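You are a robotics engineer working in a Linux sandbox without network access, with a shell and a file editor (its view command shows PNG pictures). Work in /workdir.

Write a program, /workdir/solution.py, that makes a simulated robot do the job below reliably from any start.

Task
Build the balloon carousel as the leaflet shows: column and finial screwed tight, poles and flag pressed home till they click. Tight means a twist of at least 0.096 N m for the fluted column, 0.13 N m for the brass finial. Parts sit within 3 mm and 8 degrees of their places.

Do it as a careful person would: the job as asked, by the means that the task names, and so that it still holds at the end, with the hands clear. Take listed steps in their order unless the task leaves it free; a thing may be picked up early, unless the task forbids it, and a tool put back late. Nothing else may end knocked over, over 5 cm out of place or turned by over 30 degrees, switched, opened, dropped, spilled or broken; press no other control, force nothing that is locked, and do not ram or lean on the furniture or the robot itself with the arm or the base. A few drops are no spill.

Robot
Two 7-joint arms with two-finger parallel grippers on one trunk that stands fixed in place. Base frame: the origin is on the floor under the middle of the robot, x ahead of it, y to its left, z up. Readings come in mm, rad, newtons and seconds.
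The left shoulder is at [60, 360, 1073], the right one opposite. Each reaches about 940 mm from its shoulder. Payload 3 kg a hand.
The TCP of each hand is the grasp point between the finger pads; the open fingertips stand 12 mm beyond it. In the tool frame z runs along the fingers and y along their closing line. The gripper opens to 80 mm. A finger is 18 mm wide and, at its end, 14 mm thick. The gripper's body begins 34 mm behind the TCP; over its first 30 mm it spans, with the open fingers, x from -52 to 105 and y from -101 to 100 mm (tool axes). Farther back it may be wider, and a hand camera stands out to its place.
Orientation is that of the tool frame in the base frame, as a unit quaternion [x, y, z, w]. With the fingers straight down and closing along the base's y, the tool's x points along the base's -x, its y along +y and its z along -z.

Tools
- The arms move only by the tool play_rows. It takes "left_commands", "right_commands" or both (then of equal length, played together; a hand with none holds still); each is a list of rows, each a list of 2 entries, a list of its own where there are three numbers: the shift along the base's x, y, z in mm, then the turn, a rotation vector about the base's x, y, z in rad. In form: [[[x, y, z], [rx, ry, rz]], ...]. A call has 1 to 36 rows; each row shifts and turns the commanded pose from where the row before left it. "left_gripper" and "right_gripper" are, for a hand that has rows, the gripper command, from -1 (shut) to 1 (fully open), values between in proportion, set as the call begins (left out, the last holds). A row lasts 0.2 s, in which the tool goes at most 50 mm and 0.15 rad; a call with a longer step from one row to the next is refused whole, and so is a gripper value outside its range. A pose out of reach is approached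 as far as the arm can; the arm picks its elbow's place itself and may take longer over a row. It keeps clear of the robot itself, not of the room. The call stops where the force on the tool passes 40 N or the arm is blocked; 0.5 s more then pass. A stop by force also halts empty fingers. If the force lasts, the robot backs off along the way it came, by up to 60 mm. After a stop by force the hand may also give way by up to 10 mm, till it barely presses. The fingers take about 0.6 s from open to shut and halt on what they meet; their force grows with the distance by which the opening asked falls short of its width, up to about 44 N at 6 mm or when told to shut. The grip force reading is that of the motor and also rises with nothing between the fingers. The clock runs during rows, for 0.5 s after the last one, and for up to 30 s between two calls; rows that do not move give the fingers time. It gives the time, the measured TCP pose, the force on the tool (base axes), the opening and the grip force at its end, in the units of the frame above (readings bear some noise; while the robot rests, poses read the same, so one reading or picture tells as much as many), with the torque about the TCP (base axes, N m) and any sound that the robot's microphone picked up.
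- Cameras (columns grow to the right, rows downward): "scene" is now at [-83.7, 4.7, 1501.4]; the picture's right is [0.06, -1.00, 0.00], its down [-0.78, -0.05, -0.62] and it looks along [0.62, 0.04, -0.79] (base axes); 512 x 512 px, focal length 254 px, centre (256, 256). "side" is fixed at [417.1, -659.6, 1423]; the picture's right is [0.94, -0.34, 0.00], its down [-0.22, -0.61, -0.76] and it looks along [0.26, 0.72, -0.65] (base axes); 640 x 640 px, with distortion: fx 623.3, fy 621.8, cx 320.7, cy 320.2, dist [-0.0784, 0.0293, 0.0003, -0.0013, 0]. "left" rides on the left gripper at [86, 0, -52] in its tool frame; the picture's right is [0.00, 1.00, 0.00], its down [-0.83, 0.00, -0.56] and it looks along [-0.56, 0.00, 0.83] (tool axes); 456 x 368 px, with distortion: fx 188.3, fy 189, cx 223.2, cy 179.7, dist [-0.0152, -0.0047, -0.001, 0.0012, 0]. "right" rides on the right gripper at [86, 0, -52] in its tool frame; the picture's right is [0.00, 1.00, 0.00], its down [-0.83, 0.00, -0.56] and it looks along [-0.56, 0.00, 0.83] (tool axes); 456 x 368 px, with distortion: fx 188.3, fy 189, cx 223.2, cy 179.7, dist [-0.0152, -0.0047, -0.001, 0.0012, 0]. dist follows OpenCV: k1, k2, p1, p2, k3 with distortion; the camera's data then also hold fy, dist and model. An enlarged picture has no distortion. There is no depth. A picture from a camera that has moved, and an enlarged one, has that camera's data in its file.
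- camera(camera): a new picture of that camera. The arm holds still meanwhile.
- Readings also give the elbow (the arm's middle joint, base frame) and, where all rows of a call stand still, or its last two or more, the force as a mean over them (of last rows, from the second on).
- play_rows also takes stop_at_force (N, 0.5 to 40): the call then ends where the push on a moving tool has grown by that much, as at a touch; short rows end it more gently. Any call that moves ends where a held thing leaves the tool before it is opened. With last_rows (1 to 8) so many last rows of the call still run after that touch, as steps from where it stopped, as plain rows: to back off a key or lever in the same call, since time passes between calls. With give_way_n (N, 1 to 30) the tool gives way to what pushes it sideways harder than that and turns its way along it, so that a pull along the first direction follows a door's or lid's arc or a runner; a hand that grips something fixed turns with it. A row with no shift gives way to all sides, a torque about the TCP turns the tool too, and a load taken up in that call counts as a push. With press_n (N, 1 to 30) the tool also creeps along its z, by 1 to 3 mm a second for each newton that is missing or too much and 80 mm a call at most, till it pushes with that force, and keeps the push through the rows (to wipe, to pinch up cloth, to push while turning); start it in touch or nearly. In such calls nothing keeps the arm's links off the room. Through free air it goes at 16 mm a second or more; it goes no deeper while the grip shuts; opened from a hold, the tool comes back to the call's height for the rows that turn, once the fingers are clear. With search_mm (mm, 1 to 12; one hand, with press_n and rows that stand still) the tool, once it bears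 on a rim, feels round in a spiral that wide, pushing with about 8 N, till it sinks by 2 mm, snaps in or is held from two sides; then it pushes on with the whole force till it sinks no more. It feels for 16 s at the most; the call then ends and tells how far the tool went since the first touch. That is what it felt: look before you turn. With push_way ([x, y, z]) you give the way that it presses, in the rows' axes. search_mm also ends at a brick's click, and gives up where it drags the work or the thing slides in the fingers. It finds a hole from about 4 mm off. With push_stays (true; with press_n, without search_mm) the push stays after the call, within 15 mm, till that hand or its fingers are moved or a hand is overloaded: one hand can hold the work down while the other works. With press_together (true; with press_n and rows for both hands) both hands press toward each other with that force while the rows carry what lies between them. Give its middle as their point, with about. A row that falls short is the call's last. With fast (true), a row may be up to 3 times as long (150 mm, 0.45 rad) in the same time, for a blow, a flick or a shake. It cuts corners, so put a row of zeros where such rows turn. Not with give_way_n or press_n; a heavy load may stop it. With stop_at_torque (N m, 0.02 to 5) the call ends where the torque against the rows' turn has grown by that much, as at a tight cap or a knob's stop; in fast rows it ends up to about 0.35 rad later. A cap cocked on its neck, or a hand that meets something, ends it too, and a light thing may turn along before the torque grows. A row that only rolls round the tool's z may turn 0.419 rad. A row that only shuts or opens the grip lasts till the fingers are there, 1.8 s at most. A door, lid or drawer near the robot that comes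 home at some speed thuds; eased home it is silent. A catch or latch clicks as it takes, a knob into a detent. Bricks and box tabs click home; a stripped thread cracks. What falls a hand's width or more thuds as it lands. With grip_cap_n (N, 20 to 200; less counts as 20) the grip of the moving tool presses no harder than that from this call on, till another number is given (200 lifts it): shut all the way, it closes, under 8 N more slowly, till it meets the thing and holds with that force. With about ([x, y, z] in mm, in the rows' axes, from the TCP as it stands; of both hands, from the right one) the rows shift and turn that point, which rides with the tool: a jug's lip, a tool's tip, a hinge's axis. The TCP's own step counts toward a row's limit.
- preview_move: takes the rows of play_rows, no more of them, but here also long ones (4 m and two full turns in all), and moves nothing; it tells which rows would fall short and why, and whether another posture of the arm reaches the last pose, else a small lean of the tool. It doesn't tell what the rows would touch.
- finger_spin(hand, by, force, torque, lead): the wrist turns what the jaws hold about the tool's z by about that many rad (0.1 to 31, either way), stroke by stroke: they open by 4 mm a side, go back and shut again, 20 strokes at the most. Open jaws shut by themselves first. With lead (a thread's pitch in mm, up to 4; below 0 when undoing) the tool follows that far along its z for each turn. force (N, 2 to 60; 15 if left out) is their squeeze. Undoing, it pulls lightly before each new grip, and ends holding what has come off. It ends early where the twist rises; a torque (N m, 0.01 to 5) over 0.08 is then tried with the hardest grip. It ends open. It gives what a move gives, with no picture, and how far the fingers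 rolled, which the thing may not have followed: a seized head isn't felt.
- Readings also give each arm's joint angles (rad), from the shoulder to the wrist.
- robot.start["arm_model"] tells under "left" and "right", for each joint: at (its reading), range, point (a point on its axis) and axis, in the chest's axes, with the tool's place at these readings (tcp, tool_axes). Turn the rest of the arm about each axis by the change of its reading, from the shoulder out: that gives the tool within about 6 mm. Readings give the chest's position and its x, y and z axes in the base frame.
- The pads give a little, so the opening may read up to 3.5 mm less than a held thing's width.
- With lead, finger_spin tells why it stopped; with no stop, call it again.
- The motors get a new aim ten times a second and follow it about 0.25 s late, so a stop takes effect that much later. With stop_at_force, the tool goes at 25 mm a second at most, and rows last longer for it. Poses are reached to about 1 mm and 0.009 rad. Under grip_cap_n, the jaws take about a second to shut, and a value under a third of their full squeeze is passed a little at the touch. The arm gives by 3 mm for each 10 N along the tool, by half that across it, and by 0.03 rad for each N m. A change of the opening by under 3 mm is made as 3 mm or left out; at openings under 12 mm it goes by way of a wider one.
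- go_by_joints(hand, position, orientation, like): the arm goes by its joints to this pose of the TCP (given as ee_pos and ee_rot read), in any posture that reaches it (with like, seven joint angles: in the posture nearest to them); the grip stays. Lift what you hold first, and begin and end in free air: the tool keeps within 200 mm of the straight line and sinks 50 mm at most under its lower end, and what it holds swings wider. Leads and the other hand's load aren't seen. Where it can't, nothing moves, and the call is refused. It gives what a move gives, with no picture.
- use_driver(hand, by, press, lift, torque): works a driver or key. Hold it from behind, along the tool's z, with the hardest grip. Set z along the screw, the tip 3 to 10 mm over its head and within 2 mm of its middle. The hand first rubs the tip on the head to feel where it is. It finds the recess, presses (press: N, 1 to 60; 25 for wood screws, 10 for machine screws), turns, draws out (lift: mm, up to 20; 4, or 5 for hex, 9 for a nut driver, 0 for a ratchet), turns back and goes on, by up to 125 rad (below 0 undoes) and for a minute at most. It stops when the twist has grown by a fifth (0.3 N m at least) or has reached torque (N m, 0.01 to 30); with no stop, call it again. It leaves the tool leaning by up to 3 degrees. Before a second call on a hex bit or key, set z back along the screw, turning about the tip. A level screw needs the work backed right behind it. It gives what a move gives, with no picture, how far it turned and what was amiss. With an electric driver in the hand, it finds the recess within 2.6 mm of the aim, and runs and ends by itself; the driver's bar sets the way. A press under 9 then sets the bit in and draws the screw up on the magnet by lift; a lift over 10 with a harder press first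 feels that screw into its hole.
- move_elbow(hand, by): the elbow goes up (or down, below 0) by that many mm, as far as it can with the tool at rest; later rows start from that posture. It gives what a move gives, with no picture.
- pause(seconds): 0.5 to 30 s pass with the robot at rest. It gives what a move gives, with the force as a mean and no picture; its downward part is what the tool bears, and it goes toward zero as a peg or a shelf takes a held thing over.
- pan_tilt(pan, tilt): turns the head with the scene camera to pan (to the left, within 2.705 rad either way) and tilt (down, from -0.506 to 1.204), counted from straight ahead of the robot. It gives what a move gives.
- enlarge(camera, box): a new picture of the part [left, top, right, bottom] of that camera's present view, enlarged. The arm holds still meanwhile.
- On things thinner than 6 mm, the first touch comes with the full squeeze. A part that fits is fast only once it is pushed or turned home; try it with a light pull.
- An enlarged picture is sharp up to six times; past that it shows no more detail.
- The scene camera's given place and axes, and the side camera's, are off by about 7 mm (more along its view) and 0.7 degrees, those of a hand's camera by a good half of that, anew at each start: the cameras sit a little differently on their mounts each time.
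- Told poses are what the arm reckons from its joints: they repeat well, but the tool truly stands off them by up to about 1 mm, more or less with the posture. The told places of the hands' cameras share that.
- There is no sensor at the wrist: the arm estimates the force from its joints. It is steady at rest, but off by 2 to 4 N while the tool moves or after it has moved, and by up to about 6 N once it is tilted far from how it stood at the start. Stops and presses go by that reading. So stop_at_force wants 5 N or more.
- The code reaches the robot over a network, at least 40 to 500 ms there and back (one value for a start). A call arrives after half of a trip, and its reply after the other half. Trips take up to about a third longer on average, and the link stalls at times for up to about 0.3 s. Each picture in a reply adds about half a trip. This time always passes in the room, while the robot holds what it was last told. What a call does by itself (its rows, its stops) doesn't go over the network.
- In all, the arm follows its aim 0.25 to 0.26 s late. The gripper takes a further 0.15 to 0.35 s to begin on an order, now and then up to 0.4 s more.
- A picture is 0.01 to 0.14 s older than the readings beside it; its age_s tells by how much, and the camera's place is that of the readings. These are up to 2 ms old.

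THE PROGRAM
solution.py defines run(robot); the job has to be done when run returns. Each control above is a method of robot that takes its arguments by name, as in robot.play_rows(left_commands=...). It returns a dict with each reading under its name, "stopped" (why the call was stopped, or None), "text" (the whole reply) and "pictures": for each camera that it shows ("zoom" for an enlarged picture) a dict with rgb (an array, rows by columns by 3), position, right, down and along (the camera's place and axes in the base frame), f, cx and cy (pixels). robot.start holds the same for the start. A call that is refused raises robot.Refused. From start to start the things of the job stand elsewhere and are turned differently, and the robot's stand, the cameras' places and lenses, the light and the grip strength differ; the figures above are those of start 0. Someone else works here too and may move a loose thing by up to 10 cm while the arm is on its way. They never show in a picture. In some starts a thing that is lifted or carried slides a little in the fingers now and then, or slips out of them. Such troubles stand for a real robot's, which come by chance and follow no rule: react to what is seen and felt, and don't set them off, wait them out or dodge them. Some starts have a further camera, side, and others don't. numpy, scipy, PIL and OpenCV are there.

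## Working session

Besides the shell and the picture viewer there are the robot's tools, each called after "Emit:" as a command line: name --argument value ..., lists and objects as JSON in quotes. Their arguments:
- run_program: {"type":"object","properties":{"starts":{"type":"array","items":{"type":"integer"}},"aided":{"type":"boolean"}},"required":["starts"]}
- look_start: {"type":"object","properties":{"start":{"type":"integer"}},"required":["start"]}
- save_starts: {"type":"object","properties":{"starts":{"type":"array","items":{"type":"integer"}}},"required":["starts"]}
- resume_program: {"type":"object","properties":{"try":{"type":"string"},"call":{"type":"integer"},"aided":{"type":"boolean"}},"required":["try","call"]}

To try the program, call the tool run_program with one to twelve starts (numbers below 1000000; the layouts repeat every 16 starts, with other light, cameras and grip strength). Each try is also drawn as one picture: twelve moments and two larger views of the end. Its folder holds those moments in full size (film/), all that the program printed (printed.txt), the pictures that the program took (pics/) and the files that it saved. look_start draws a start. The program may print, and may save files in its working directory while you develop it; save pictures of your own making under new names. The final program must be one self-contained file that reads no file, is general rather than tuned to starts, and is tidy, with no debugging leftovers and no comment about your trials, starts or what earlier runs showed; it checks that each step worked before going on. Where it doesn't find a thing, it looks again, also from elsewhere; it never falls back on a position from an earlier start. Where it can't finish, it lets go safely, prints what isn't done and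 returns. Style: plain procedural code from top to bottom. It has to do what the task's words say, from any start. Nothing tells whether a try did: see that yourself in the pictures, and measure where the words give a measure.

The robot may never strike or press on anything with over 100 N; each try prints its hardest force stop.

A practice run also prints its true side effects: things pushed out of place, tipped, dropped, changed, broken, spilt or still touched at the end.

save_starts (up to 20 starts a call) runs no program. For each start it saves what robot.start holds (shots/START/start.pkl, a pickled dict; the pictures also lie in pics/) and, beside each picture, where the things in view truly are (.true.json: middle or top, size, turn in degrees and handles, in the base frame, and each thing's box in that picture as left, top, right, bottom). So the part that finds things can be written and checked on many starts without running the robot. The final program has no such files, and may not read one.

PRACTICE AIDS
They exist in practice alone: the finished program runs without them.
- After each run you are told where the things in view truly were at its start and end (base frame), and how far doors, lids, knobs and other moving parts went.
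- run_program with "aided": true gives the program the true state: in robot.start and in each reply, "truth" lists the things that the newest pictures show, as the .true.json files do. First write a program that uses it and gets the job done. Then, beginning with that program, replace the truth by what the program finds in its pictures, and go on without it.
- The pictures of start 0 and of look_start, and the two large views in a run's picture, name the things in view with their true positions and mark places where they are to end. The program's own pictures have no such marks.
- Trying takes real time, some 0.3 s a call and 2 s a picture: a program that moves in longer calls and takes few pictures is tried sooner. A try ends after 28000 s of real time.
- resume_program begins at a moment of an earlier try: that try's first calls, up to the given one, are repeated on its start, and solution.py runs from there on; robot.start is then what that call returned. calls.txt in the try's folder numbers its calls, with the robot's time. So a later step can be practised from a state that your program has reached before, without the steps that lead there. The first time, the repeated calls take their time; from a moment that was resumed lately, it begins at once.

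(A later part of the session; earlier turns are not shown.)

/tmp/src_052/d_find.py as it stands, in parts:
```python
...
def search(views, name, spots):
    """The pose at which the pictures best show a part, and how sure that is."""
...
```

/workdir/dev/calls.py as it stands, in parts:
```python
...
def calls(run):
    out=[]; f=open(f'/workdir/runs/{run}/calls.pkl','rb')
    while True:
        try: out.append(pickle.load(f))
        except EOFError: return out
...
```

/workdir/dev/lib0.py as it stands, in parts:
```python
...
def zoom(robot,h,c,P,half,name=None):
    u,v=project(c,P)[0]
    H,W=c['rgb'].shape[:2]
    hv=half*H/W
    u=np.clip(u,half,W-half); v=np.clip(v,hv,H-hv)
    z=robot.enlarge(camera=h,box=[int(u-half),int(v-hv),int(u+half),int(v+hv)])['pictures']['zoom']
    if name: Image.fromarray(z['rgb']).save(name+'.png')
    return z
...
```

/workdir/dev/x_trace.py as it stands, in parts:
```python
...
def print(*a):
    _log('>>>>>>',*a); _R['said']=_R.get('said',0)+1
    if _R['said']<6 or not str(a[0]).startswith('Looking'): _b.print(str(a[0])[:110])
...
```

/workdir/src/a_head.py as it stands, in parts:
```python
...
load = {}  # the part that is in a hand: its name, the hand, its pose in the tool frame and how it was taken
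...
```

```bash
cd /workdir; grep -n "def make_view" -A42 src/c_vision.py; grep -n "def calibrate" -A50 src/d_find.py; grep -n "def camera_of\|def project" -A14 src/c_vision.py
```

```text
5:def make_view(hand, picture, opening):
6-    """A picture with its camera's pose and the pose of the tool that carries the camera."""
7-    axes = turn(turn_vector(np.stack([picture["right"], picture["down"], picture["along"]], 1)))
8-    told = (np.array(picture["position"], float), axes)
9-    return dict(hand=hand, rgb=picture["rgb"], f=picture["f"], told=told, opening=opening,
10-                centre=np.array([picture["cx"], picture["cy"]]) - 0.5,
11-                tool=compose(told, invert((CAMERA_AT, CAMERA_AXES))))
12-
13-
14-def camera_pose(view, offset=None):
15-    """Where the camera truly is: its told pose, corrected by how it sits on its mount."""
16-    offset = state["offset"][view["hand"]] if offset is None else offset
17-    return compose(view["told"], (offset[:3], turn(offset[3:])))
18-
19-
20-def project(view, points, offset=None):
21-    """Pixels and depths of points."""
22-    eye, axes = camera_pose(view, offset)
23-    seen = (points - eye) @ axes
24-    depth = np.maximum(seen[..., 2], 1.0)
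25-    return seen[..., :2] / depth[..., None] * view["f"] + view["centre"], depth
26-
27-
28-def in_frame(view, pixels, border=3):
29-    height, width = view["rgb"].shape[:2]
30-    return ((pixels > border) & (pixels < [width - 1 - border, height - 1 - border])).all(-1)
31-
32-
33-def lookup(image, pixels):
34-    """Values at the nearest pixels."""
35-    column = np.clip(np.rint(pixels[..., 0]), 0, image.shape[1] - 1).astype(int)
36-    row = np.clip(np.rint(pixels[..., 1]), 0, image.shape[0] - 1).astype(int)
37-    return image[row, column]
38-
39-
40-def balance_white(views):
41-    """The table is grey and fills most of these pictures: its colour gives the camera's cast."""
42-    pixels = np.concatenate([view["rgb"][::4, ::4].reshape(-1, 3) for view in views]) + 1.0
43-    chroma = np.log(pixels[:, [0, 2]] / pixels[:, [1]])
44-    counts, reds, blues = np.histogram2d(*chroma.T, bins=100, range=[(-0.5, 0.5)] * 2)
45-    counts = ndimage.gaussian_filter(counts, 1.2)
46-    peaks = np.argwhere((counts == ndimage.maximum_filter(counts, 5)) & (counts > 0.35 * counts.max()))
47-    red, blue = peaks[np.argmax(peaks[:, 1] - peaks[:, 0])]  # walls and paper are warmer than the table
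317:def calibrate(views, hand):
318-    """Find how a hand's camera sits on its mount from its views of the base; returns the base as that arm has it."""
319-    views = views_of([view for view in views if view["hand"] == hand], things["base"][0] + BASE_TOP * UP)
320-    base = things["base"]
321-    for reach in (16, 6, 3):
322-        matches = []
323-        for view in views:
324-            pose = max((slide([view], "base", raised(base, height), ["base"], LEVEL[:2], reach)
325-                        for height in np.linspace(-reach, reach, 7)), key=surety)[0]
326-            pose, support = fit([view], "base", pose, ["base"], [5, 5, 5, 0.02, 0.02, 0.05], reaches=(3, 2, 1, 0.6))
327-            if support > 0.3:
328-                match = match_edges(view, "base", pose, ["base"], 0.6)
329-                weight = match["sure"] * np.exp(-(match["miss"] / (2.5 * match["grain"])) ** 2) / match["grain"]
330-                matches.append(dict(match, points=(match["points"] - pose[0]) @ pose[1],
331-                                    weight=weight * np.sqrt(8 / max(len(weight), 200)) / match["scale"]))
332-
333-        def misses(values):
334-            parts = [values[4:] / [2.5, 2.5, 6, 0.007, 0.007, 0.007], (values[:4] - start[:4]) / [20, 20, 20, 0.2]]
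335-            for match in matches:
336-                points = place_points((values[:3], about(2, values[3])), match["points"])
337-                pixels = project(match["view"], points, values[4:])[0]
338-                parts.append(((pixels * match["normals"]).sum(1) - match["aim"]) * match["weight"])
339-            return np.concatenate(parts)
340-
341-        start = np.r_[base[0], heading(base[1]), state["offset"][hand]]
342-        best = least_squares(misses, start, x_scale=[1, 1, 1, 0.01, 1, 1, 1, 0.004, 0.004, 0.004]).x
343-        base, state["offset"][hand] = (best[:3], about(2, best[3])), best[4:]
344-    if len(matches) < len(views) - 1:
345-        raise Setback("the base did not stay where it was")
346-    return base
20:def project(view, points, offset=None):
21-    """Pixels and depths of points."""
22-    eye, axes = camera_pose(view, offset)
23-    seen = (points - eye) @ axes
24-    depth = np.maximum(seen[..., 2], 1.0)
25-    return seen[..., :2] / depth[..., None] * view["f"] + view["centre"], depth
26-
27-
28-def in_frame(view, pixels, border=3):
29-    height, width = view["rgb"].shape[:2]
30-    return ((pixels > border) & (pixels < [width - 1 - border, height - 1 - border])).all(-1)
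31-
32-
33-def lookup(image, pixels):
34-    """Values at the nearest pixels."""
```

```bash
cd /workdir; grep -n "CAMERA_AT\b" src/*.py | head -30; grep -n "CAMERA_AXES =" -B2 -A3 src/*.py; ls shots | head -50; python3 - <<'E'
import pickle,glob,numpy as np
from scipy.spatial.transform import Rotation as R
for f in sorted(glob.glob('shots/*/start.pkl'),key=lambda s:int(s.split('/')[1])):
    d=pickle.load(open(f,'rb'))
    out=[]
    for h in ('left','right'):
        p=d['pictures'][h]; A=R.from_quat(d[h+'_ee_rot']).as_matrix()
        out.append((np.round((np.array(p['position'])-d[h+'_ee_pos'])@A,1), np.round(np.array(p['along'])@A,3)))
    print(f.split('/')[1],*out[0],*out[1])
E
```

```text
src/a_head.py:22:CAMERA_AT = np.array([86.3, 0.0, -52.0])
src/c_vision.py:11:                tool=compose(told, invert((CAMERA_AT, CAMERA_AXES))))
src/f_look.py:23:    wide = dict(hand=hand, told=compose(tool_pose(hand), (CAMERA_AT, CAMERA_AXES)), f=lens["f"],
src/f_look.py:42:    return reach_one(robot, hand, (eyes - axes @ CAMERA_AT, axes), costs)
src/g_take.py:59:    eyes = compose(tool, (CAMERA_AT, CAMERA_AXES))[0]
src/g_take.py:61:    seen = (rim - CAMERA_AT) @ CAMERA_AXES
src/g_take.py:64:        shown &= ~behind_fingers((np.zeros(3), LEVEL), width, CAMERA_AT, rim)
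src/h_build.py:159:    eye = compose(tool_pose(hand), (CAMERA_AT, CAMERA_AXES))[0]
src/a_head.py-22-CAMERA_AT = np.array([86.3, 0.0, -52.0])
src/a_head.py-23-CAMERA_LEAN = 0.5972
src/a_head.py:24:CAMERA_AXES = Rotation.from_euler("zy", [np.pi / 2, -CAMERA_LEAN]).as_matrix()
src/a_head.py-25-
src/a_head.py-26-state = {}  # the latest readings, and all that is known about the cameras and the room
src/a_head.py-27-arms = {}  # the joints of each arm
0
1
10
11
114
12
122
13
14
15
2
3
4
5
6
7
8
9
0 [ 86.4  -0.7 -52.4] [-0.561 -0.001  0.828] [ 86.9   0.8 -51.6] [-0.562 -0.003  0.827]
1 [ 86.4  -0.8 -52.4] [-0.563  0.002  0.827] [ 86.8   0.6 -51.8] [-0.563  0.002  0.827]
2 [ 85.8   0.8 -52.5] [-0.561  0.     0.827] [ 86.5  -0.9 -51.4] [-0.563 -0.     0.827]
3 [ 85.4  -0.1 -52.5] [-0.561 -0.     0.828] [ 87.1  -0.7 -51.6] [-0.561  0.     0.828]
4 [ 87.1   0.3 -52.7] [-0.562  0.001  0.827] [ 84.8  -0.1 -50.7] [-0.563 -0.     0.827]
5 [ 85.7  -0.6 -52.5] [-0.564 -0.     0.826] [ 86.9   0.3 -51.7] [-0.564 -0.001  0.826]
6 [ 86.7  -1.1 -52.3] [-0.563  0.001  0.826] [ 86.8   0.7 -51.3] [-0.564  0.001  0.826]
7 [ 86.2  -0.4 -52.3] [-0.562 -0.001  0.827] [ 87.    0.4 -51.7] [-0.562 -0.001  0.827]
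8 [ 86.7   0.7 -52.5] [-0.561  0.001  0.828] [ 86.1  -0.9 -51.7] [-0.561  0.     0.828]
9 [ 85.7  -0.4 -52.5] [-0.561  0.002  0.828] [ 87.   -0.3 -51.5] [-0.562  0.     0.827]
10 [ 86.8   1.  -52.3] [-0.561 -0.     0.828] [ 85.7  -0.3 -51.5] [-0.561  0.001  0.828]
11 [ 87.4   0.4 -52.1] [-0.563  0.     0.826] [ 85.6   0.  -51.5] [-0.563 -0.001  0.826]
12 [ 87.   -0.8 -52.1] [-0.563  0.002  0.826] [ 86.5   0.7 -51.4] [-0.562  0.001  0.827]
13 [ 86.9   0.8 -52.2] [-0.563 -0.001  0.826] [ 85.8  -0.2 -51.6] [-0.564 -0.001  0.826]
14 [ 86.4   0.6 -52. ] [-0.564 -0.001  0.826] [ 86.1  -0.6 -51.4] [-0.563  0.     0.826]
15 [ 87.   -0.  -52.5] [-0.563  0.001  0.827] [ 86.    0.3 -51.5] [-0.564 -0.     0.826]
114 [ 86.6   1.2 -52.4] [-0.562 -0.001  0.827] [ 85.8  -0.5 -51.5] [-0.562 -0.001  0.827]
122 [ 86.5  -1.4 -52.4] [-0.563  0.     0.827] [ 87.    0.3 -51.7] [-0.563  0.     0.826]
```

```bash
cd /workdir; cat > /tmp/d.py <<'E'
import re,sys,glob,numpy as np
for f in sorted(glob.glob('runs/05[03]_start*/trace.txt')):
    L=open(f).read().split('\n'); last=None; D=[]
    for l in L:
        m=re.search(r'fit_load.*-> \(<\[([^\]]*)\]',l)
        if m: last=np.array(m.group(1).split(),float)
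        m=re.search(r'look_at_load.*><\[([^\]]*)\]',l)
        if m and last is not None:
            D.append(np.array(m.group(1).split(),float)-last); last=None
    D=np.array(D); n=np.linalg.norm(D,axis=1)
    print(f, len(D), 'median',np.round(np.median(n),1),'p90',np.round(np.percentile(n,90),1),'max',np.round(n.max(),1))
E
python3 /tmp/d.py; sed -n 405,425p runs/053_start126/trace.txt | cut -c1-160; cat dev/x_trace.py | head -120; ls runs/053_start126 | head -20
```

```text
runs/050_start101/trace.txt 19 median 1.2 p90 1.7 max 2.3
runs/050_start103/trace.txt 24 median 1.6 p90 2.4 max 2.5
runs/050_start104/trace.txt 23 median 0.8 p90 1.0 max 1.1
runs/050_start105/trace.txt 23 median 1.1 p90 1.4 max 1.9
runs/050_start106/trace.txt 20 median 1.0 p90 1.5 max 1.6
runs/050_start107/trace.txt 17 median 0.9 p90 1.2 max 1.5
runs/050_start108/trace.txt 26 median 0.8 p90 1.0 max 1.1
runs/050_start109/trace.txt 25 median 1.1 p90 1.6 max 7.4
runs/050_start110/trace.txt 17 median 1.0 p90 1.6 max 1.9
runs/050_start111/trace.txt 20 median 1.2 p90 1.4 max 1.9
runs/050_start112/trace.txt 19 median 1.1 p90 1.5 max 1.7
runs/050_start113/trace.txt 26 median 1.0 p90 1.3 max 1.4
runs/053_start114/trace.txt 21 median 1.2 p90 1.6 max 1.8
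runs/053_start115/trace.txt 18 median 0.8 p90 1.0 max 1.0
runs/053_start118/trace.txt 19 median 1.1 p90 1.4 max 1.6
runs/053_start122/trace.txt 18 median 1.2 p90 1.5 max 1.5
runs/053_start124/trace.txt 17 median 1.0 p90 1.5 max 1.9
runs/053_start126/trace.txt 62 median 4.2 p90 4.8 max 5.5
runs/053_start127/trace.txt 17 median 0.9 p90 1.1 max 1.1
runs/053_start128/trace.txt 20 median 1.1 p90 1.4 max 2.1
runs/053_start129/trace.txt 18 median 1.1 p90 1.4 max 1.7
runs/053_start130/trace.txt 29 median 0.8 p90 1.4 max 1.8
runs/053_start131/trace.txt 18 median 1.5 p90 2.4 max 2.7
runs/053_start134/trace.txt 26 median 0.9 p90 1.1 max 1.3
   683  491   lower left 38.66  -> 0.06 z [652.1 366.6 759.3] F [0.5, 1.1, -0.7] op 37.1 clicked False
   685  492  pick_up canopy {..}  -> True left w 23.3 slant 0 <[ 0.  -0.  39.9] h132 t180.0>
   690  496   carry {..}  -> 2 
   690  497    fit_load {..} False  -> (<[647.4  62.9 917.1] h-79 t1.0>,0.74) 
   690  497   look_at_load   -> None <[-2.3 -0.2 37.4] h132 t178.9><[646.2  59.8 918.7] h-79 t0.9>
   690  498     base_turn [1] 0.60  -> 0.28 
   690  498     fit [1] base <[648.5  60.6 719.7] h101 t0.0> [1] [6] riders=[4] -> (<[648.5  60.6 719.5] h101 t0.1>,0.75) 
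   690  498     fit [1] base <[648.5  60.6 719.7] h117 t0.0> [1] [6] riders=[4] -> (<[648.5  60.6 719.5] h120 t0.1>,0.67) 
   690  498    look_at_base left  -> True <[648.5  60.6 719.5] h101 t0.0>
   690  498   look_at_seat [  0.   0. 134.]  -> [648.49  60.63 853.52] 
   697  504   lower left 53.18 6  -> 42.98 z [649.9  62.4 932.4] F [0.1, 0.5, 0.2] op 23.3 clicked False
   699  506    fit_load {..} False  -> (<[649.8  64.  914.2] h-79 t0.5>,0.80) 
   699  506   look_at_load   -> None <[-2.2 -0.1 37.7] h132 t179.6><[648.7  61.2 916.1] h-79 t0.5>
   699  507     base_turn [1] 0.60  -> 0.24 
   699  507     fit [1] base <[648.5  60.3 719.7] h101 t0.0> [1] [6] riders=[4] -> (<[648.5  60.4 719.6] h101 t0.1>,0.79) 
   699  507     fit [1] base <[648.5  60.3 719.7] h115 t0.0> [1] [6] riders=[4] -> (<[648.5  60.4 719.5] h117 t0.1>,0.72) 
   699  507    look_at_base left  -> True <[648.5  60.4 719.6] h101 t0.0>
   699  507   look_at_seat [  0.   0. 134.]  -> [648.47  60.38 853.56] 
   703  510   lower left 52.55 6  -> 42.35 z [649.8  61.8 932.1] F [-0.1, 1.0, -0.2] op 23.3 clicked False
   705  512    fit_load {..} False  -> (<[649.2  63.2 914.6] h-79 t0.3>,0.80) 
   705  512   look_at_load   -> None <[-2.2 -0.1 37.7] h132 t179.7><[648.   60.2 916.6] h-79 t0.2>
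import time as _t, pickle as _p, functools as _f, traceback as _tb, builtins as _b
np.set_printoptions(suppress=True,linewidth=200,precision=2)
_T0=_t.time(); _R={}
def _log(*a):
    with open('trace.txt','a') as f: _b.print(*a,file=f)
def print(*a):
    _log('>>>>>>',*a); _R['said']=_R.get('said',0)+1
    if _R['said']<6 or not str(a[0]).startswith('Looking'): _b.print(str(a[0])[:110])
def _short(x):
    if isinstance(x,dict): return '{..}'
    if isinstance(x,tuple) and len(x)==2 and isinstance(x[1],np.ndarray) and x[1].shape==(3,3):
        return f"<{x[0].round(1)} h{np.degrees(heading(x[1])):.0f} t{np.degrees(tilt(x[1])):.1f}>"
    if isinstance(x,(tuple,)): return '('+','.join(_short(y) for y in x)+')'
    if isinstance(x,list): return f'[{len(x)}]'
    if isinstance(x,np.ndarray): return str(x.round(2)) if x.size<8 else f'arr{x.shape}'
    if isinstance(x,(float,np.floating)): return f'{x:.2f}'
    if isinstance(x,(str,int,bool,np.integer,np.bool_)) or x is None: return str(x)
    return ''
_D=[0]
def _wrap(name,after=None,only=None):
    if name not in globals(): return
    f=globals()[name]
    def g(*a,**k):
        if only and _R.get('stack',[''])[-1] not in only: return f(*a,**k)
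        _R.setdefault('stack',['']).append(name); _D[0]+=1; out='!'
        try:
            r=f(*a,**k); out=_short(r); return r
        except Exception as ex:
            if not isinstance(ex,Setback) and not getattr(ex,'told',0):
                _log(_tb.format_exc()); ex.told=1
            raise
        finally:
            _D[0]-=1; _R['stack'].pop()
            try: extra=after(*a) if after else ''
            except Exception as ex: extra='?'
            _log(f"{state['reading']['time']:6.0f} {_R.get('n',0):4d} "+' '*_D[0]+name,' '.join(s for s in map(_short,a) if s),' '.join(f'{x}={_short(y)}' for x,y in k.items()),'->',out,extra)
    globals()[name]=g
def _force(r,h,*a): return f"z {tool_pose(h)[0].round(1)} F {state['reading'][h+'_force']} op {opening_of(h)} clicked {state['clicked']}"
_wrap('take_stock',lambda *a:'\n'+'\n'.join(f'      {n} {_short(p)}' for n,p in things.items())+f"\n      levels {[round(float(v),1) for v in state['levels'].values()]} wall {state['wall']:.0f} offs {[(o*[1,1,1,1e3,1e3,1e3]).round(1) for o in state['offset'].values()]}")
for n in ('fit_part','bring_base_near','clear_the_way','shift_aside','look_closely','come_down_on','run_down','look_at_seat','look_at_tip','carry','lay_down','calibrate','tighten','gauge','base_turn','shows_in_place','put_back','find_base','back_off','finish','put_on','push_out'): _wrap(n)
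_wrap('locate',lambda v,n:_short(things[n]))
_wrap('pick_up',lambda *a:load and f"{load['hand']} w {load['width']} slant {np.degrees(slant_of(load['pose'])):.0f} {_short(load['pose'])}")
_wrap('look_at_load',lambda *a:_short(load['pose'])+_short(load_pose()))
_wrap('fit_load')
_wrap('look_at_base',lambda *a:_short(things['base']))
_wrap('inspect',lambda r,h,n,*a:_short(seats.get(n)))
_wrap('fit',only=('gauge','look_at_tip','look_at_base','shows_in_place'))
_wrap('search',only=('locate','take_stock'))
_wrap('lower',_force); _wrap('press',_force)
class _Robot:
    def __init__(s,r): s.r=r; s.start=r.start; s.Refused=r.Refused
    def __getattr__(s,n):
        def call(**k):
            _R['n']=_R.get('n',0)+1
            rec=dict(n=_R['n'],name=n,args=k,stack=list(_R.get('stack',[])))
            try: out=getattr(s.r,n)(**k)
            except s.Refused as ex:
                _log('            *** REFUSED',_R['n'],n,str(ex)[:200]); _p.dump(dict(rec,refused=str(ex)),open('calls.pkl','ab')); _R['n']-=1; raise
            _p.dump(dict(rec,out={a:b for a,b in out.items() if a!='pictures'}),open('calls.pkl','ab'))
            lines=[l[:90] for l in out['text'].split('\n') if l.startswith(('heard','stopped')) and 'changed by as much as was asked' not in l and 'rose to the torque' not in l]
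            if n=='finger_spin': lines+=[str(out['time'])]+[l for l in out['text'].split('\n') if 'rolled' in l or 'rose' in l]
            if n=='go_by_joints':
                d=np.array(out[k['hand']+'_joint angles'])-k['like']
                if np.abs(d).max()>0.15: lines+=['posture off by '+str(d.round(2))]
            if lines: _log('            ***',_R['n'],n,lines)
            return out
        return call
def _keep(name):
    _p.dump((_R.get('n',0),name,{k:v for k,v in state.items() if k!='views'},dict(arms),dict(things),dict(seats),dict(load)),open(f"ck_{_R.get('n',0):04d}_{name.replace(' ','')}.pkl",'wb'))
_fit_part=fit_part
def fit_part(robot,name):
    _keep(name); return _fit_part(robot,name)
_put_on=put_on
def put_on(robot,name):
    _keep('put'+name); return _put_on(robot,name)
_back_off=back_off
def back_off(robot):
    _keep('setback'); return _back_off(robot)
_run=run
def run(robot):
    _run(_Robot(robot))
    _keep('end')
    print(f'real {_t.time()-_T0:.0f} cpu {_t.process_time():.0f}')
calls.pkl
calls.txt
ck_0053_column.pkl
ck_0066_putcolumn.pkl
ck_0162_setback.pkl
ck_0180_column.pkl
ck_0180_putcolumn.pkl
ck_0277_pole1.pkl
ck_0289_putpole1.pkl
ck_0306_pole2.pkl
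ck_0316_putpole2.pkl
ck_0332_pole3.pkl
ck_0341_putpole3.pkl
ck_0357_pole4.pkl
ck_0366_putpole4.pkl
ck_0382_balloonred.pkl
ck_0391_putballoonred.pkl
ck_0404_balloonblue.pkl
ck_0415_putballoonblue.pkl
ck_0427_balloonyellow.pkl
```

```bash
cd /workdir; grep -n "def tool_pose" -A8 src/*.py; grep -n "def note" -A12 src/*.py; grep -n "def listen" -A10 src/*.py; grep -n '\["tool"\]' src/c_vision.py src/d_find.py src/f_look.py src/h_build.py; ls runs/053_start126/pics | head -5; cat runs/053_start126/pics/$(ls runs/053_start126/pics | grep json | sed -n 20p); grep -n "offs" runs/053_start126/trace.txt | head -2; grep -h "offs" runs/05[03]*/trace.txt | sort -u | cut -c1-200
```

```text
src/e_arms.py:233:def tool_pose(hand):
src/e_arms.py-234-    reading = state["reading"]
src/e_arms.py-235-    return np.array(reading[f"{hand}_ee_pos"]), Rotation.from_quat(reading[f"{hand}_ee_rot"]).as_matrix()
src/e_arms.py-236-
src/e_arms.py-237-
src/e_arms.py-238-def joints_of(hand):
src/e_arms.py-239-    return np.array(state["reading"][f"{hand}_joint angles"])
src/e_arms.py-240-
src/e_arms.py-241-
src/e_arms.py:228:def note(reply):
src/e_arms.py-229-    state["reading"] = listen(reply)
src/e_arms.py-230-    return reply
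src/e_arms.py-231-
src/e_arms.py-232-
src/e_arms.py-233-def tool_pose(hand):
src/e_arms.py-234-    reading = state["reading"]
src/e_arms.py-235-    return np.array(reading[f"{hand}_ee_pos"]), Rotation.from_quat(reading[f"{hand}_ee_rot"]).as_matrix()
src/e_arms.py-236-
src/e_arms.py-237-
src/e_arms.py-238-def joints_of(hand):
src/e_arms.py-239-    return np.array(state["reading"][f"{hand}_joint angles"])
src/e_arms.py-240-
src/e_arms.py:221:def listen(reply):
src/e_arms.py-222-    """Note whether the last thing heard was a part clicking home or coming loose again."""
src/e_arms.py-223-    for sound in re.findall("snap|click|pop", " ".join(re.findall("heard:.*", reply.get("text", "")))):
src/e_arms.py-224-        state["clicked"] = sound != "pop"
src/e_arms.py-225-    return reply
src/e_arms.py-226-
src/e_arms.py-227-
src/e_arms.py-228-def note(reply):
src/e_arms.py-229-    state["reading"] = listen(reply)
src/e_arms.py-230-    return reply
src/e_arms.py-231-
src/c_vision.py:192:    free = ~behind_fingers(view["tool"], view["opening"], eye, points) & (points[:, 2] > ground(points) - 2)
src/d_find.py:37:        bodies = [(place_points(view["tool"], grid(*zip(low, high))), False)
src/h_build.py:27:            if not any(np.isfinite(rank_descents(hand, ways["tool"], ways["hover"], ways["opening"], [other(hand)])[1])
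src/h_build.py:163:    pose = slide([view], kind, things[name], [name], np.array([UP, 0.2 * view["tool"][1][:, 1]]), 7)[0]
000_left.json
000_left.png
000_right.json
000_right.png
000_scene.json
{"position": [529.7, 20.4, 1130.3], "right": [0.003, 1.0, 0.0018], "down": [0.8267, -0.0035, 0.5627], "along": [0.5627, -0.0002, -0.8267], "f": 601.6, "cx": -66.4, "cy": 104.9, "age_s": 0.051}31:      levels [719.7, 718.9] wall 544 offs [array([ 2.3,  8.5,  7. ,  4.4,  3.2, -5. ]), array([-0.5,  0. ,  5.8, -1.6,  0.2,  0.2])]
145:      levels [719.7, 718.9] wall 544 offs [array([ 2.3,  8.5,  7. ,  4.4,  3.2, -5. ]), array([-0.5,  0. ,  5.8, -1.6,  0.2,  0.2])]
      levels [718.2, 719.8] wall 592 offs [array([ 0.8, -1.4, -8.4,  1.2,  6.2, -2.4]), array([ 2. ,  3. , -0.8, -5.1, -0.6,  3.5])]
      levels [718.6, 718.8] wall 492 offs [array([ 0.9,  2.1,  5.9,  2.7, -4.4,  6.5]), array([ 1.2, -2.1, 10.2, -6.1, -2.9, -1.7])]
      levels [719.2, 719.5] wall 544 offs [array([ 1.2, -2.2,  8.8, -9.1, -7.4,  4.6]), array([  0.9,  -1.1, -10.5,   5.8,   5.8,  -3.5])]
      levels [719.3, 718.8] wall 492 offs [array([-1.8,  0.2, -3.3,  2.4, -3.4, -1.6]), array([-0.5,  1.1,  1. ,  6.7,  9.2,  0.7])]
      levels [719.3, 719.1] wall 544 offs [array([ 1.3, -0.5, -1.7,  3.4,  1.5,  1. ]), array([-0.4, -0.9,  9.1,  1.1,  8.4,  1.5])]
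      levels [719.5, 719.4] wall 540 offs [array([-1.4,  1.6, -3.8,  3.8,  1.6, -2.1]), array([ 0.9,  3.9,  1.7,  9.7,  5.1, -2.4])]
      levels [719.6, 718.6] wall 492 offs [array([ 1.4, -3.8,  1.7,  2. , -1.6, -1.3]), array([-4.4, -0.1, -2.5, 10.9,  7.7, -4.9])]
      levels [719.7, 718.9] wall 492 offs [array([ -2.1,  -2. ,  -0.3, -10.2,   3.7,  -4.5]), array([-4.8,  0.6, -1.3,  9.1,  9. , -1.8])]
      levels [719.7, 718.9] wall 544 offs [array([ 2.3,  8.5,  7. ,  4.4,  3.2, -5. ]), array([-0.5,  0. ,  5.8, -1.6,  0.2,  0.2])]
      levels [719.7, 720.1] wall 492 offs [array([-3.3, -1.9,  5.5,  9.9, -4.6,  5.8]), array([-0.1,  4.1, -2.6, -1.2,  0.4,  7.8])]
      levels [719.8, 718.9] wall 492 offs [array([ 0.1,  0.6,  8.1,  5. , -1.7,  7.8]), array([ 1.1, -0.7, -7.9, -0.2,  3.9,  4.8])]
      levels [719.8, 719.4] wall 540 offs [array([ 2.3,  0.5, -5.2, -9.1, -0.7,  2. ]), array([-4.7, -1.4, -0.8,  3.2, 12.8,  3.4])]
      levels [719.9, 717.1] wall 440 offs [array([-1.3,  0.6, -0.6,  7.3, -4.2,  2.1]), array([-3.4,  2. ,  6.5, -1.7,  1.9, -4.9])]
      levels [720.0, 719.5] wall 544 offs [array([-3.2,  0.6,  7.2, -1.2, -9.9,  3.3]), array([-3.1,  2.1,  1. , -0.6,  5.7,  3.3])]
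      levels [720.1, 719.1] wall 496 offs [array([-0.4, -0.4, -4.7,  1.5,  6.5, -1.3]), array([-2.1, -2.2, -4.3,  2.1, -2.9, -4.8])]
      levels [720.3, 719.2] wall 492 offs [array([ 1.4,  2.9, -6.2,  3.1,  5.8, -0.2]), array([ 0.8, -0.6, -0.4,  4.6,  6.1,  2.5])]
      levels [720.4, 719.1] wall 444 offs [array([-0.7, -1.7,  3.8, -4.9,  6. , -2.5]), array([-2.5, -0. ,  0.2,  4.4,  7.3, -9.5])]
      levels [720.4, 719.6] wall 492 offs [array([ 1.7,  1. ,  4.3,  0.1, -1.6, -0.8]), array([-0.6, -1.3, -3.3,  3.3, -0. ,  3.3])]
      levels [720.4, 720.2] wall 444 offs [array([-0.3,  0.4,  1.6, -4.4, -4.1,  3. ]), array([-2.6, -0.2,  1.4,  0.2, -0.8, -3.9])]
      levels [720.6, 718.6] wall 492 offs [array([ 2.2, -2.7, -3. ,  5. ,  2.2,  2.2]), array([ 2.2,  3.4, -5.5, -0.9, -4.7,  6.2])]
      levels [720.7, 719.0] wall 492 offs [array([-0.6, -0.1, -4.1,  5.7, -7.6,  1.7]), array([ 3.5,  0.1, 10.1,  5.6, -0.1, -4. ])]
      levels [720.8, 718.8] wall 492 offs [array([ 0.9,  7.3, -9.2,  1.5, -1.6, -0.3]), array([-0.8, -0.9,  4.1,  0.8, -3.4,  1.2])]
      levels [721.1, 719.3] wall 496 offs [array([-2.1, -0.2,  4.3,  1.1, -2.7,  0.9]), array([ 0.8,  0.9, -0.2,  3. ,  0.4,  5.1])]
      levels [721.9, 719.3] wall 492 offs [array([ 0.6, -4.7,  0.2,  3.8, -7. , -4.3]), array([ 1.3,  3. ,  5.5, -0.6,  2.2,  4.3])]
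```

```bash
cd /workdir; cat > /tmp/m.py <<'E'
import pickle,glob,json,sys,os,numpy as np
from scipy.spatial.transform import Rotation as R
np.set_printoptions(suppress=True,linewidth=200,precision=2)
CA=R.from_euler("zy",[np.pi/2,-0.5972]).as_matrix()
def go(run,verbose=False):
    f=open(f'runs/{run}/calls.pkl','rb'); recs=[]
    while True:
        try: recs.append(pickle.load(f))
        except EOFError: break
    js=sorted(glob.glob(f'runs/{run}/pics/*zoom.json'))
    last=None; k=0; out={'left':[],'right':[]}
    for r in recs:
        if 'out' not in r: continue
        if r['name']=='enlarge':
            if k>=len(js): break
            j=json.load(open(js[k])); k+=1
            h=r['args']['camera']
            rd=r['out'] if h+'_ee_pos' in r['out'] else last
            A=R.from_quat(rd[h+'_ee_rot']).as_matrix()
            C=np.stack([j['right'],j['down'],j['along']],1)
            d=(np.array(j['position'])-rd[h+'_ee_pos'])@A
            rv=R.from_matrix(A.T@C@CA.T).as_rotvec()*1e3
            db=np.array(j['position'])-rd[h+'_ee_pos']-A@[86.3,0,-52]
            out[h].append(np.r_[d,rv,db])
            if verbose and k%12==0: print(r['n'],h,d,rv,db, h+'_ee_pos' in r['out'])
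        elif 'left_ee_pos' in r['out']: last=r['out']
    print(run,*[f"{h} {np.median(v,0)[:6]} sd {np.std(v,0)[:3]} base {np.median(v,0)[6:]} sd {np.std(v,0)[6:]}" for h,v in out.items()],sep='\n   ')
go('053_start126',True); go('053_start131',True); go('053_start127'); go('050_start103')
E
python3 /tmp/m.py; ls runs/053_start126/pics | sed -n 8,14p
```

```text
23 left [ 90.8   -0.04 -50.38] [-1.3  -1.51  2.01] [-4.5  -0.05 -1.63] False
48 right [ 85.98  -0.78 -51.54] [-0.32 -0.88  0.28] [ 0.81  0.13 -0.5 ] False
97 left [ 90.22  -0.09 -50.02] [ 1.05  1.17 -0.15] [-3.89  0.84 -1.84] False
139 left [ 90.58  -0.16 -50.4 ] [-0.3  -1.85  0.15] [-4.21  0.84 -1.58] False
179 right [ 85.7   -0.08 -51.8 ] [-3.55 -1.24 -0.29] [ 0.6  -0.08 -0.2 ] False
222 left [ 90.33  -0.39 -50.19] [-1.22  0.5  -0.62] [-3.2   2.42 -1.88] False
285 right [ 85.86  -0.19 -50.71] [0.02 0.22 0.45] [ 0.48  0.06 -1.29] False
337 right [ 86.19   1.05 -51.63] [-0.16 -0.35  1.16] [ 0.97  0.43 -0.37] False
387 right [ 86.91  -0.55 -51.34] [-0.89  0.67  0.15] [ 0.8   0.17 -0.66] False
432 right [ 86.13  -0.98 -51.72] [-0.77  1.53  0.85] [ 0.98  0.17 -0.28] False
486 left [ 89.06  -0.63 -50.  ] [ 0.04 -0.83  0.21] [ 2.08  1.93 -2.  ] False
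553 left [ 90.09   0.5  -50.21] [ 0.59 -0.96  0.86] [-2.77 -0.59 -3.13] False
585 left [ 90.13   0.47 -50.39] [-2.12 -0.43 -0.72] [-2.83 -0.66 -3.  ] False
622 left [ 90.29   0.59 -50.52] [-0.38  0.96 -0.6 ] [-3.13 -0.58 -2.88] False
657 right [ 85.6   -0.17 -51.87] [0.31 0.3  0.39] [ 0.7  -0.17 -0.13] False
692 left [ 90.07   0.62 -50.16] [-0.69 -0.65  0.79] [-2.8  -0.49 -3.15] False
721 left [ 90.09   0.67 -50.25] [ 1.43 -1.79  0.81] [-2.87 -0.46 -3.07] False
759 right [ 86.   -1.4 -51.2] [-2.5  -0.92  1.15] [ 0.3 -1.4 -0.8] False
790 left [ 90.53  -0.12 -49.63] [ 2.18  1.24 -1.8 ] [-4.13  2.49 -0.52] False
819 left [ 90.24  -0.59 -49.69] [0.37 0.19 0.34] [-4.16  1.94 -0.47] False
894 left [ 89.89   0.57 -48.89] [-0.41  0.13 -0.2 ] [-3.83 -1.92 -2.12] False
053_start126
   left [ 90.25  -0.05 -50.18   0.05  -0.33  -0.26] sd [0.48 0.46 0.35] base [-3.08  0.82 -2.  ] sd [1.72 1.46 0.93]
   right [ 86.09  -0.17 -51.42  -0.16  -0.49   0.19] sd [0.52 0.56 0.33] base [ 0.61  0.07 -0.57] sd [0.29 0.43 0.34]
22 left [ 86.    1.  -52.3] [ 2.22 -0.7   0.51] [0.3 1.  0.3] False
48 right [ 86.47  -0.17 -50.16] [-1.17  0.38  0.94] [ 0.16 -0.01 -1.84] False
105 left [ 85.68   0.64 -52.42] [-0.63  1.19  1.33] [0.29 0.84 0.42] False
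170 right [ 85.51  -0.51 -50.77] [-0.04  0.49  0.71] [ 0.79 -0.53 -1.23] False
223 right [ 86.23   0.01 -50.74] [1.08 1.74 1.38] [-0.02  0.1  -1.26] False
276 right [ 86.26   0.28 -50.4 ] [-0.13  0.11  1.1 ] [-0.25 -0.12 -1.6 ] False
317 right [ 85.77   0.41 -50.51] [-1.26 -0.98 -0.97] [-0.41 -0.54 -1.48] False
366 left [ 87.15   0.06 -52.38] [1.6  0.1  0.11] [-0.26  0.82  0.37] False
439 left [ 87.22   0.16 -52.61] [ 1.47 -0.3   0.86] [0.11 0.93 0.61] False
479 left [ 86.29   0.73 -52.33] [-0.56  0.57 -0.76] [0.43 0.59 0.33] False
053_start131
   left [ 86.36   0.55 -52.39   0.46  -0.22   0.49] sd [0.5  0.4  0.32] base [0.3  0.65 0.35] sd [0.23 0.25 0.31]
   right [ 85.74  -0.19 -50.6    0.25   0.19   1.09] sd [0.46 0.58 0.43] base [ 0.16 -0.54 -1.4 ] sd [0.49 0.42 0.46]
053_start127
   left [ 85.92   0.5  -52.36  -0.76  -0.29   0.12] sd [0.4  0.45 0.37] base [ 0.75 -0.03  0.39] sd [0.21 0.22 0.36]
   right [ 86.49   0.12 -51.53   0.18  -0.02  -0.14] sd [0.54 0.47 0.28] base [-0.54 -0.44 -0.47] sd [0.19 0.2  0.29]
050_start103
   left [ 88.26   0.22 -51.2    0.16   0.15   0.12] sd [0.35 0.54 0.21] base [-1.69  1.05 -0.79] sd [0.9  0.85 0.34]
   right [ 86.43  -0.07 -51.57   0.28  -0.22  -0.12] sd [0.59 0.4  0.31] base [ 0.52 -0.16 -0.47] sd [0.24 0.3  0.28]
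000_side.png
006_zoom.json
006_zoom.png
007_zoom.json
007_zoom.png
008_zoom.json
008_zoom.png
```

```bash
cd /workdir; for r in 053_start115 053_start130; do echo == $r; n=$(grep -n 'no way to bring' runs/$r/trace.txt | head -1 | cut -d: -f1); sed -n "$((n-16)),$((n+42))p" runs/$r/trace.txt | grep -v 'base_turn\| fit \[' | cut -c1-170; done
```

```text
== 053_start115
   509  320  inspect right balloon yellow  -> None <[ 0.  46.  61.3] h-180 t0.0>
   509  320 fit_part balloon yellow  -> None 
   515  325   locate [1] balloon green  -> 1.36 <[862.  -40.7 721.6] h168 t0.0>
   523  330   lower right 47.85  -> 0.25 z [861.7 -40.9 756.9] F [1.7, -1.0, 2.6] op 43.7 clicked False
   524  331  pick_up balloon green {..}  -> True right w 29.7 slant 34 <[-19.8   0.1  29.2] h-165 t145.5>
            *** REFUSED 333 go_by_joints it found no way there; nothing moved
            *** REFUSED 333 go_by_joints it found no way there; nothing moved
            *** REFUSED 333 go_by_joints it found no way there; nothing moved
            *** REFUSED 334 go_by_joints it found no way there; nothing moved
            *** REFUSED 334 go_by_joints it found no way there; nothing moved
            *** REFUSED 334 go_by_joints it found no way there; nothing moved
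            *** REFUSED 334 go_by_joints it found no way there; nothing moved
            *** REFUSED 334 go_by_joints it found no way there; nothing moved
   527  333   carry {..}  -> None 
   527  333  put_on balloon green  -> ! 
   527  333 fit_part balloon green  -> ! 
>>>>>> Looking again: there is no way to bring the balloon green to its place.
   532  336 back_off   -> None 
   545  351  find_base [8]  -> None 
   545  351 take_stock 1  -> None 
      base <[660.9  81.1 720.1] h117 t0.0>
      canopy <[634.1 348.9 720.1] h94 t0.0>
      finial <[858.4 237.2 719.4] h-118 t0.0>
      flag <[867.6 316.2 727.3] h-117 t93.4>
      column <[660.9  81.1 762.1] h72 t0.0>
      pole 1 <[701.9 102.  751.1] h72 t0.0>
      pole 2 <[681.9  40.1 751.1] h12 t0.0>
      pole 3 <[640.  122.  751.1] h117 t0.0>
      pole 4 <[620.   60.1 751.1] h87 t0.0>
      balloon red <[640.  122.  780.1] h-33 t0.0>
      balloon blue <[701.9 102.  780.1] h117 t0.0>
      balloon yellow <[620.   60.1 780.1] h-63 t0.0>
      levels [720.0, 719.5] wall 544 offs [array([-3.2,  0.6,  7.2, -1.2, -9.9,  3.3]), array([-3.1,  2.1,  1. , -0.6,  5.7,  3.3])]
   555  356   carry {..}  -> 48 
   555  357    fit_load {..} False  -> (<[682.7  40.3 888.3] h-63 t0.6>,0.75) 
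   555  357    fit_load {..} True  -> (<[682.6  40.4 888.4] h-63 t0.5>,0.76) 
   555  357   look_at_load   -> None <[-20.6   0.   29.3] h-165 t144.9><[682.2  39.6 888.6] h-63 t0.6>
   555  358    look_at_base right  -> True <[661.7  81.9 719.8] h117 t0.0>
   555  359    look_at_tip right pole 2  -> [681.6   41.79 872.82] 
   555  359   look_at_seat [-46.   0.  60.]  -> [681.6   41.79 779.83] 
   567  364   lower right 68.87 6  -> -0.53 z [681.5  41.4 843.1] F [0.1, -3.3, 2.1] op 29.7 clicked False
   570  366  put_on balloon green  -> None 
   570  366   gauge right balloon green  -> False 
   575  368    look_at_base right  -> True <[661.6  81.7 719.6] h117 t0.0>
   575  369   gauge right balloon green  -> True 
   575  369  inspect right balloon green  -> None <[-46.    0.   61.3] h-180 t0.0>
   575  369 fit_part balloon green  -> None 
   586  376   locate [1] canopy  -> 0.81 <[634.2 349.6 719.7] h94 t0.0>
   592  379   lower left 38.29  -> -0.21 z [634.1 350.  759.3] F [-0.5, 0.1, 0.3] op 37.0 clicked False
   593  380  pick_up canopy {..}  -> True left w 23.5 slant 0 <[ 0.  -0.  39.6] h86 t180.0>
   597  383   carry {..}  -> 3 
   597  384    fit_load {..} False  -> (<[661.9  81.7 916.4] h27 t0.3>,0.80) 
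== 053_start130
   676  395  inspect right balloon yellow  -> None <[  0.  -46.   61.7] h-135 t0.0>
   676  395 fit_part balloon yellow  -> None 
   684  400   locate [1] balloon green  -> 3.14 <[844.1 -51.  721.3] h-159 t0.0>
   693  405   lower right 48.31  -> -0.19 z [843.6 -50.3 756.1] F [-1.1, -0.4, -0.4] op 43.7 clicked False
   694  406  pick_up balloon green {..}  -> True right w 28.3 slant 34 <[-19.4  -0.2  29.1] h174 t145.9>
            *** REFUSED 410 go_by_joints it found no way there; nothing moved
            *** REFUSED 410 go_by_joints it found no way there; nothing moved
            *** REFUSED 410 go_by_joints it found no way there; nothing moved
            *** REFUSED 410 go_by_joints it found no way there; nothing moved
            *** REFUSED 410 go_by_joints it found no way there; nothing moved
            *** REFUSED 410 go_by_joints it found no way there; nothing moved
            *** REFUSED 410 go_by_joints it found no way there; nothing moved
            *** REFUSED 410 go_by_joints it found no way there; nothing moved
   702  409   carry {..}  -> None 
   702  409  put_on balloon green  -> ! 
   702  409 fit_part balloon green  -> ! 
>>>>>> Looking again: there is no way to bring the balloon green to its place.
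   709  412 back_off   -> None 
   724  427  find_base [8]  -> None 
   724  427 take_stock 1  -> None 
      base <[678.3  12.2 720.5] h-22 t0.0>
      canopy <[656.5 198.  719.8] h110 t0.0>
      finial <[793.5 425.5 718.8] h159 t0.0>
      flag <[734.2 409.2 728.2] h-81 t101.0>
      column <[678.3  12.2 762.5] h98 t0.0>
      pole 1 <[720.9  -5.3 751.5] h-53 t0.0>
      pole 2 <[695.9  54.7 751.5] h-22 t0.0>
      pole 3 <[660.8 -30.3 751.5] h-22 t0.0>
      pole 4 <[635.8  29.7 751.5] h-97 t0.0>
      balloon red <[635.8  29.7 780.5] h113 t0.0>
      balloon blue <[695.9  54.7 780.5] h-127 t0.0>
      balloon yellow <[660.8 -30.3 780.5] h-157 t0.0>
      levels [720.1, 719.1] wall 496 offs [array([-0.4, -0.4, -4.7,  1.5,  6.5, -1.3]), array([-2.1, -2.2, -4.3,  2.1, -2.9, -4.8])]
   736  431   carry {..}  -> 88 
   736  432    fit_load {..} False  -> (<[720.8  -5.2 888.9] h-53 t0.6>,0.77) 
   736  432    fit_load {..} True  -> (<[720.8  -5.2 888.9] h-53 t0.6>,0.77) 
   736  432   look_at_load   -> None <[-19.4   0.4  29.2] h174 t145.5><[721.   -4.8 889.9] h-53 t0.6>
   736  433    look_at_base right  -> True <[677.5  11.2 719.2] h-22 t0.0>
   736  434    look_at_tip right pole 1  -> [720.11  -6.08 872.26] 
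   736  434   look_at_seat [46.  0. 60.]  -> [720.11  -6.08 779.23] 
   750  439   lower right 68.41 6  -> -0.49 z [720.2  -6.7 841.8] F [-1.2, -0.7, 0.5] op 28.1 clicked False
   754  441  put_on balloon green  -> None 
   754  441   gauge right balloon green  -> False 
   759  443    look_at_base right  -> True <[677.7  10.7 719.1] h-22 t0.0>
   759  444   gauge right balloon green  -> True 
   759  444  inspect right balloon green  -> None <[46.  0. 60.] h-30 t0.0>
   759  444 fit_part balloon green  -> None 
   774  451   locate [1] canopy  -> 0.68 <[657.1 198.  719.8] h110 t0.0>
   781  455   lower left 38.08  -> 0.38 z [657.7 197.4 760. ] F [0.5, 0.4, 2.2] op 37.2 clicked False
   783  456  pick_up canopy {..}  -> True left w 23.4 slant 0 <[ 0.   0.  40.4] h40 t180.0>
   790  460   carry {..}  -> 1 
   790  461    fit_load {..} False  -> (<[678.5  12.7 916.2] h68 t0.7>,0.80) 
```

```bash
cd /workdir; cat > /tmp/s.py <<'E'
import re,glob,collections
for f in sorted(glob.glob('runs/05[03]_start*/trace.txt')):
    L=open(f).read().split('\n'); cur=[]; out=[]
    for l in L:
        m=re.search(r'  lower (\w+) ([\d.]+) 6 +-> (-?[\d.]+)',l)
        if m: cur.append((float(m.group(2)),float(m.group(3))))
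        m=re.search(r'put_on ([\w ]+?) +-> (\S+)',l)
        if m:
            if len(cur)>1: out.append(m.group(1)+':'+','.join(f'{a-b:.0f}' for a,b in cur))
            cur=[]
    print(f[5:17],' | '.join(out))
E
python3 /tmp/s.py; sed -n 241,330p src/e_arms.py
```

```text
050_start101 balloon green:35,68 | flag:37,8
050_start103 column:2,2,9 | canopy:12,50
050_start104 finial:4,7 | flag:5,11
050_start105 pole 4:5,5,15
050_start106 finial:4,4,7
050_start107 flag:37,10
050_start108 flag:4,4,4,4,4,4,11
050_start109 pole 3:-0,5,14
050_start110 
050_start111 pole 4:5,5,14
050_start112 column:35,13 | pole 2:4,14 | flag:36,10
050_start113 pole 3:5,15 | canopy:41,51
053_start114 pole 4:5,5,15 | flag:34,4,12
053_start115 
053_start118 
053_start122 
053_start124 
053_start126 column:4,0,5,0,5,-0,6,0 | column:0,-0,5,0,8 | canopy:10,10,50 | finial:1,1,2,0,4,2,0,1 | finial:1,2,1,1,4,1,1,1 | finial:26,4,3,3,3,6
053_start127 
053_start128 pole 4:34,36,34,36,35,4,14 | flag:35,4,10
053_start129 
053_start130 pole 1:4,4,14 | pole 3:3,3,3,5,4,15 | flag:37,10
053_start131 
053_start134 finial:6,6 | flag:4,6,5,5,6,4,11

def opening_of(hand):
    return state["reading"][f"{hand}_opening"]


def holds(hand):
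    return load.get("hand") == hand


def play(robot, hand, rows, **options):
    return note(robot.play_rows(**{f"{hand}_commands": np.asarray(rows, float).tolist()}, **options))


def grip(robot, hand, opening, **options):
    """Drive the jaws to an opening, and tell the one that they come to."""
    play(robot, hand, [STILL], **{f"{hand}_gripper": float(np.clip(opening / 40 - 1, -1, 1))}, **options)
    return opening_of(hand)


def shift(robot, hand, way, swing=(0, 0, 0), step=20, **options):
    """Shift and turn the tool along a straight line."""
    count = int(np.clip(np.ceil(max(np.linalg.norm(way) / step, np.linalg.norm(swing) / 0.12)), 1, 36))
    return play(robot, hand, [[np.divide(way, count), np.divide(swing, count)]] * count, **options)


def move(robot, hand, pose, **options):
    place, axes = tool_pose(hand)
    return shift(robot, hand, pose[0] - place, turn_vector(pose[1] @ axes.T), **options)


def go_by_joints(robot, hand, joints):
    place, axes = arm_chain(hand, joints[None])[0]
    return note(robot.go_by_joints(hand=hand, position=place[0].tolist(),
                                   orientation=Rotation.from_matrix(axes[0]).as_quat().tolist(),
                                   like=np.clip(joints, *arms[hand]["range"].T).tolist()))


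def rows_through(places, axes):
    """The rows that lead from each of many poses to the next."""
    return np.stack([np.diff(places, axis=0), turn_vector(axes[1:] @ axes[:-1].transpose(0, 2, 1))], 1)


def sweep(robot, hand, start, end):
    """Follow the straight way between two postures gently, by rows."""
    place, axes = arm_chain(hand, between(start, end))[0]
    steps = (np.linalg.norm(rows_through(place, axes), axis=2) / [30, 0.1]).max(1)
    gone = np.r_[0, np.cumsum(steps)]
    picks = np.minimum(np.searchsorted(gone, np.linspace(0, gone[-1], 2 + int(gone[-1]))[1:]), len(gone) - 1)
    now = tool_pose(hand)
    place, axes = np.concatenate([[now[0]], place[picks]]), np.concatenate([[now[1]], axes[picks]])
    return play(robot, hand, rows_through(place, axes))


def travel(robot, hand, goal):
    """Take an arm to a posture, up and down by rows and across by its joints; tells whether there was a way."""
    way = route(hand, goal) or []
    for leg, (start, end) in enumerate(zip(way, way[1:])):
        size = (np.abs(end - start) * [1, 1, 1, 1, 0.6, 0.6, 0.3]).max()
        gentle = leg in (0, len(way) - 2) or size < 0.06
        stops = np.linspace(start, end, 2 + int(size))
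        for first, last in zip(stops, stops[1:]) if size > 0.002 else ():
            try:
                reply = sweep(robot, hand, first, last) if gentle else go_by_joints(robot, hand, last)
            except robot.Refused:
                return False
            if reply["stopped"]:
                raise Setback(reply["stopped"])
    return bool(way)


def reach_one(robot, hand, tool, extra=0.0):
    """Bring a hand to the handiest of many poses; tells whether it can reach one."""
    joints, costs = rank_postures(hand, tool, opening_of(hand), least=8)
    return any(travel(robot, hand, joints[choice]) for choice in cheapest(costs + extra, 8))


def park(robot, hand):
    """Take an arm back from the table, out of the other one's way."""
    places = grid([340, 400, 460, 520, 580], [160, 210, 260, 320, 380], [1160])
    extra = (places[:, 0] - 1.5 * places[:, 1]) / 150
    places[:, 1] *= np.sign(arms[hand]["point"][0, 1])
    extra += 9 * (places[:, 1] > state["wall"] - 215)
    if tool_pose(hand)[0][2] < 1150:
        reach_one(robot, hand, (places, np.tile(FINGERS_DOWN, (len(places), 1, 1))), extra)


def take_turn(robot, hand):
    """Give a hand the room to itself, and reckon heights as its arm does."""
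    park(robot, other(hand))
    state["table"] = state["levels"].get(hand, state["table"])
```

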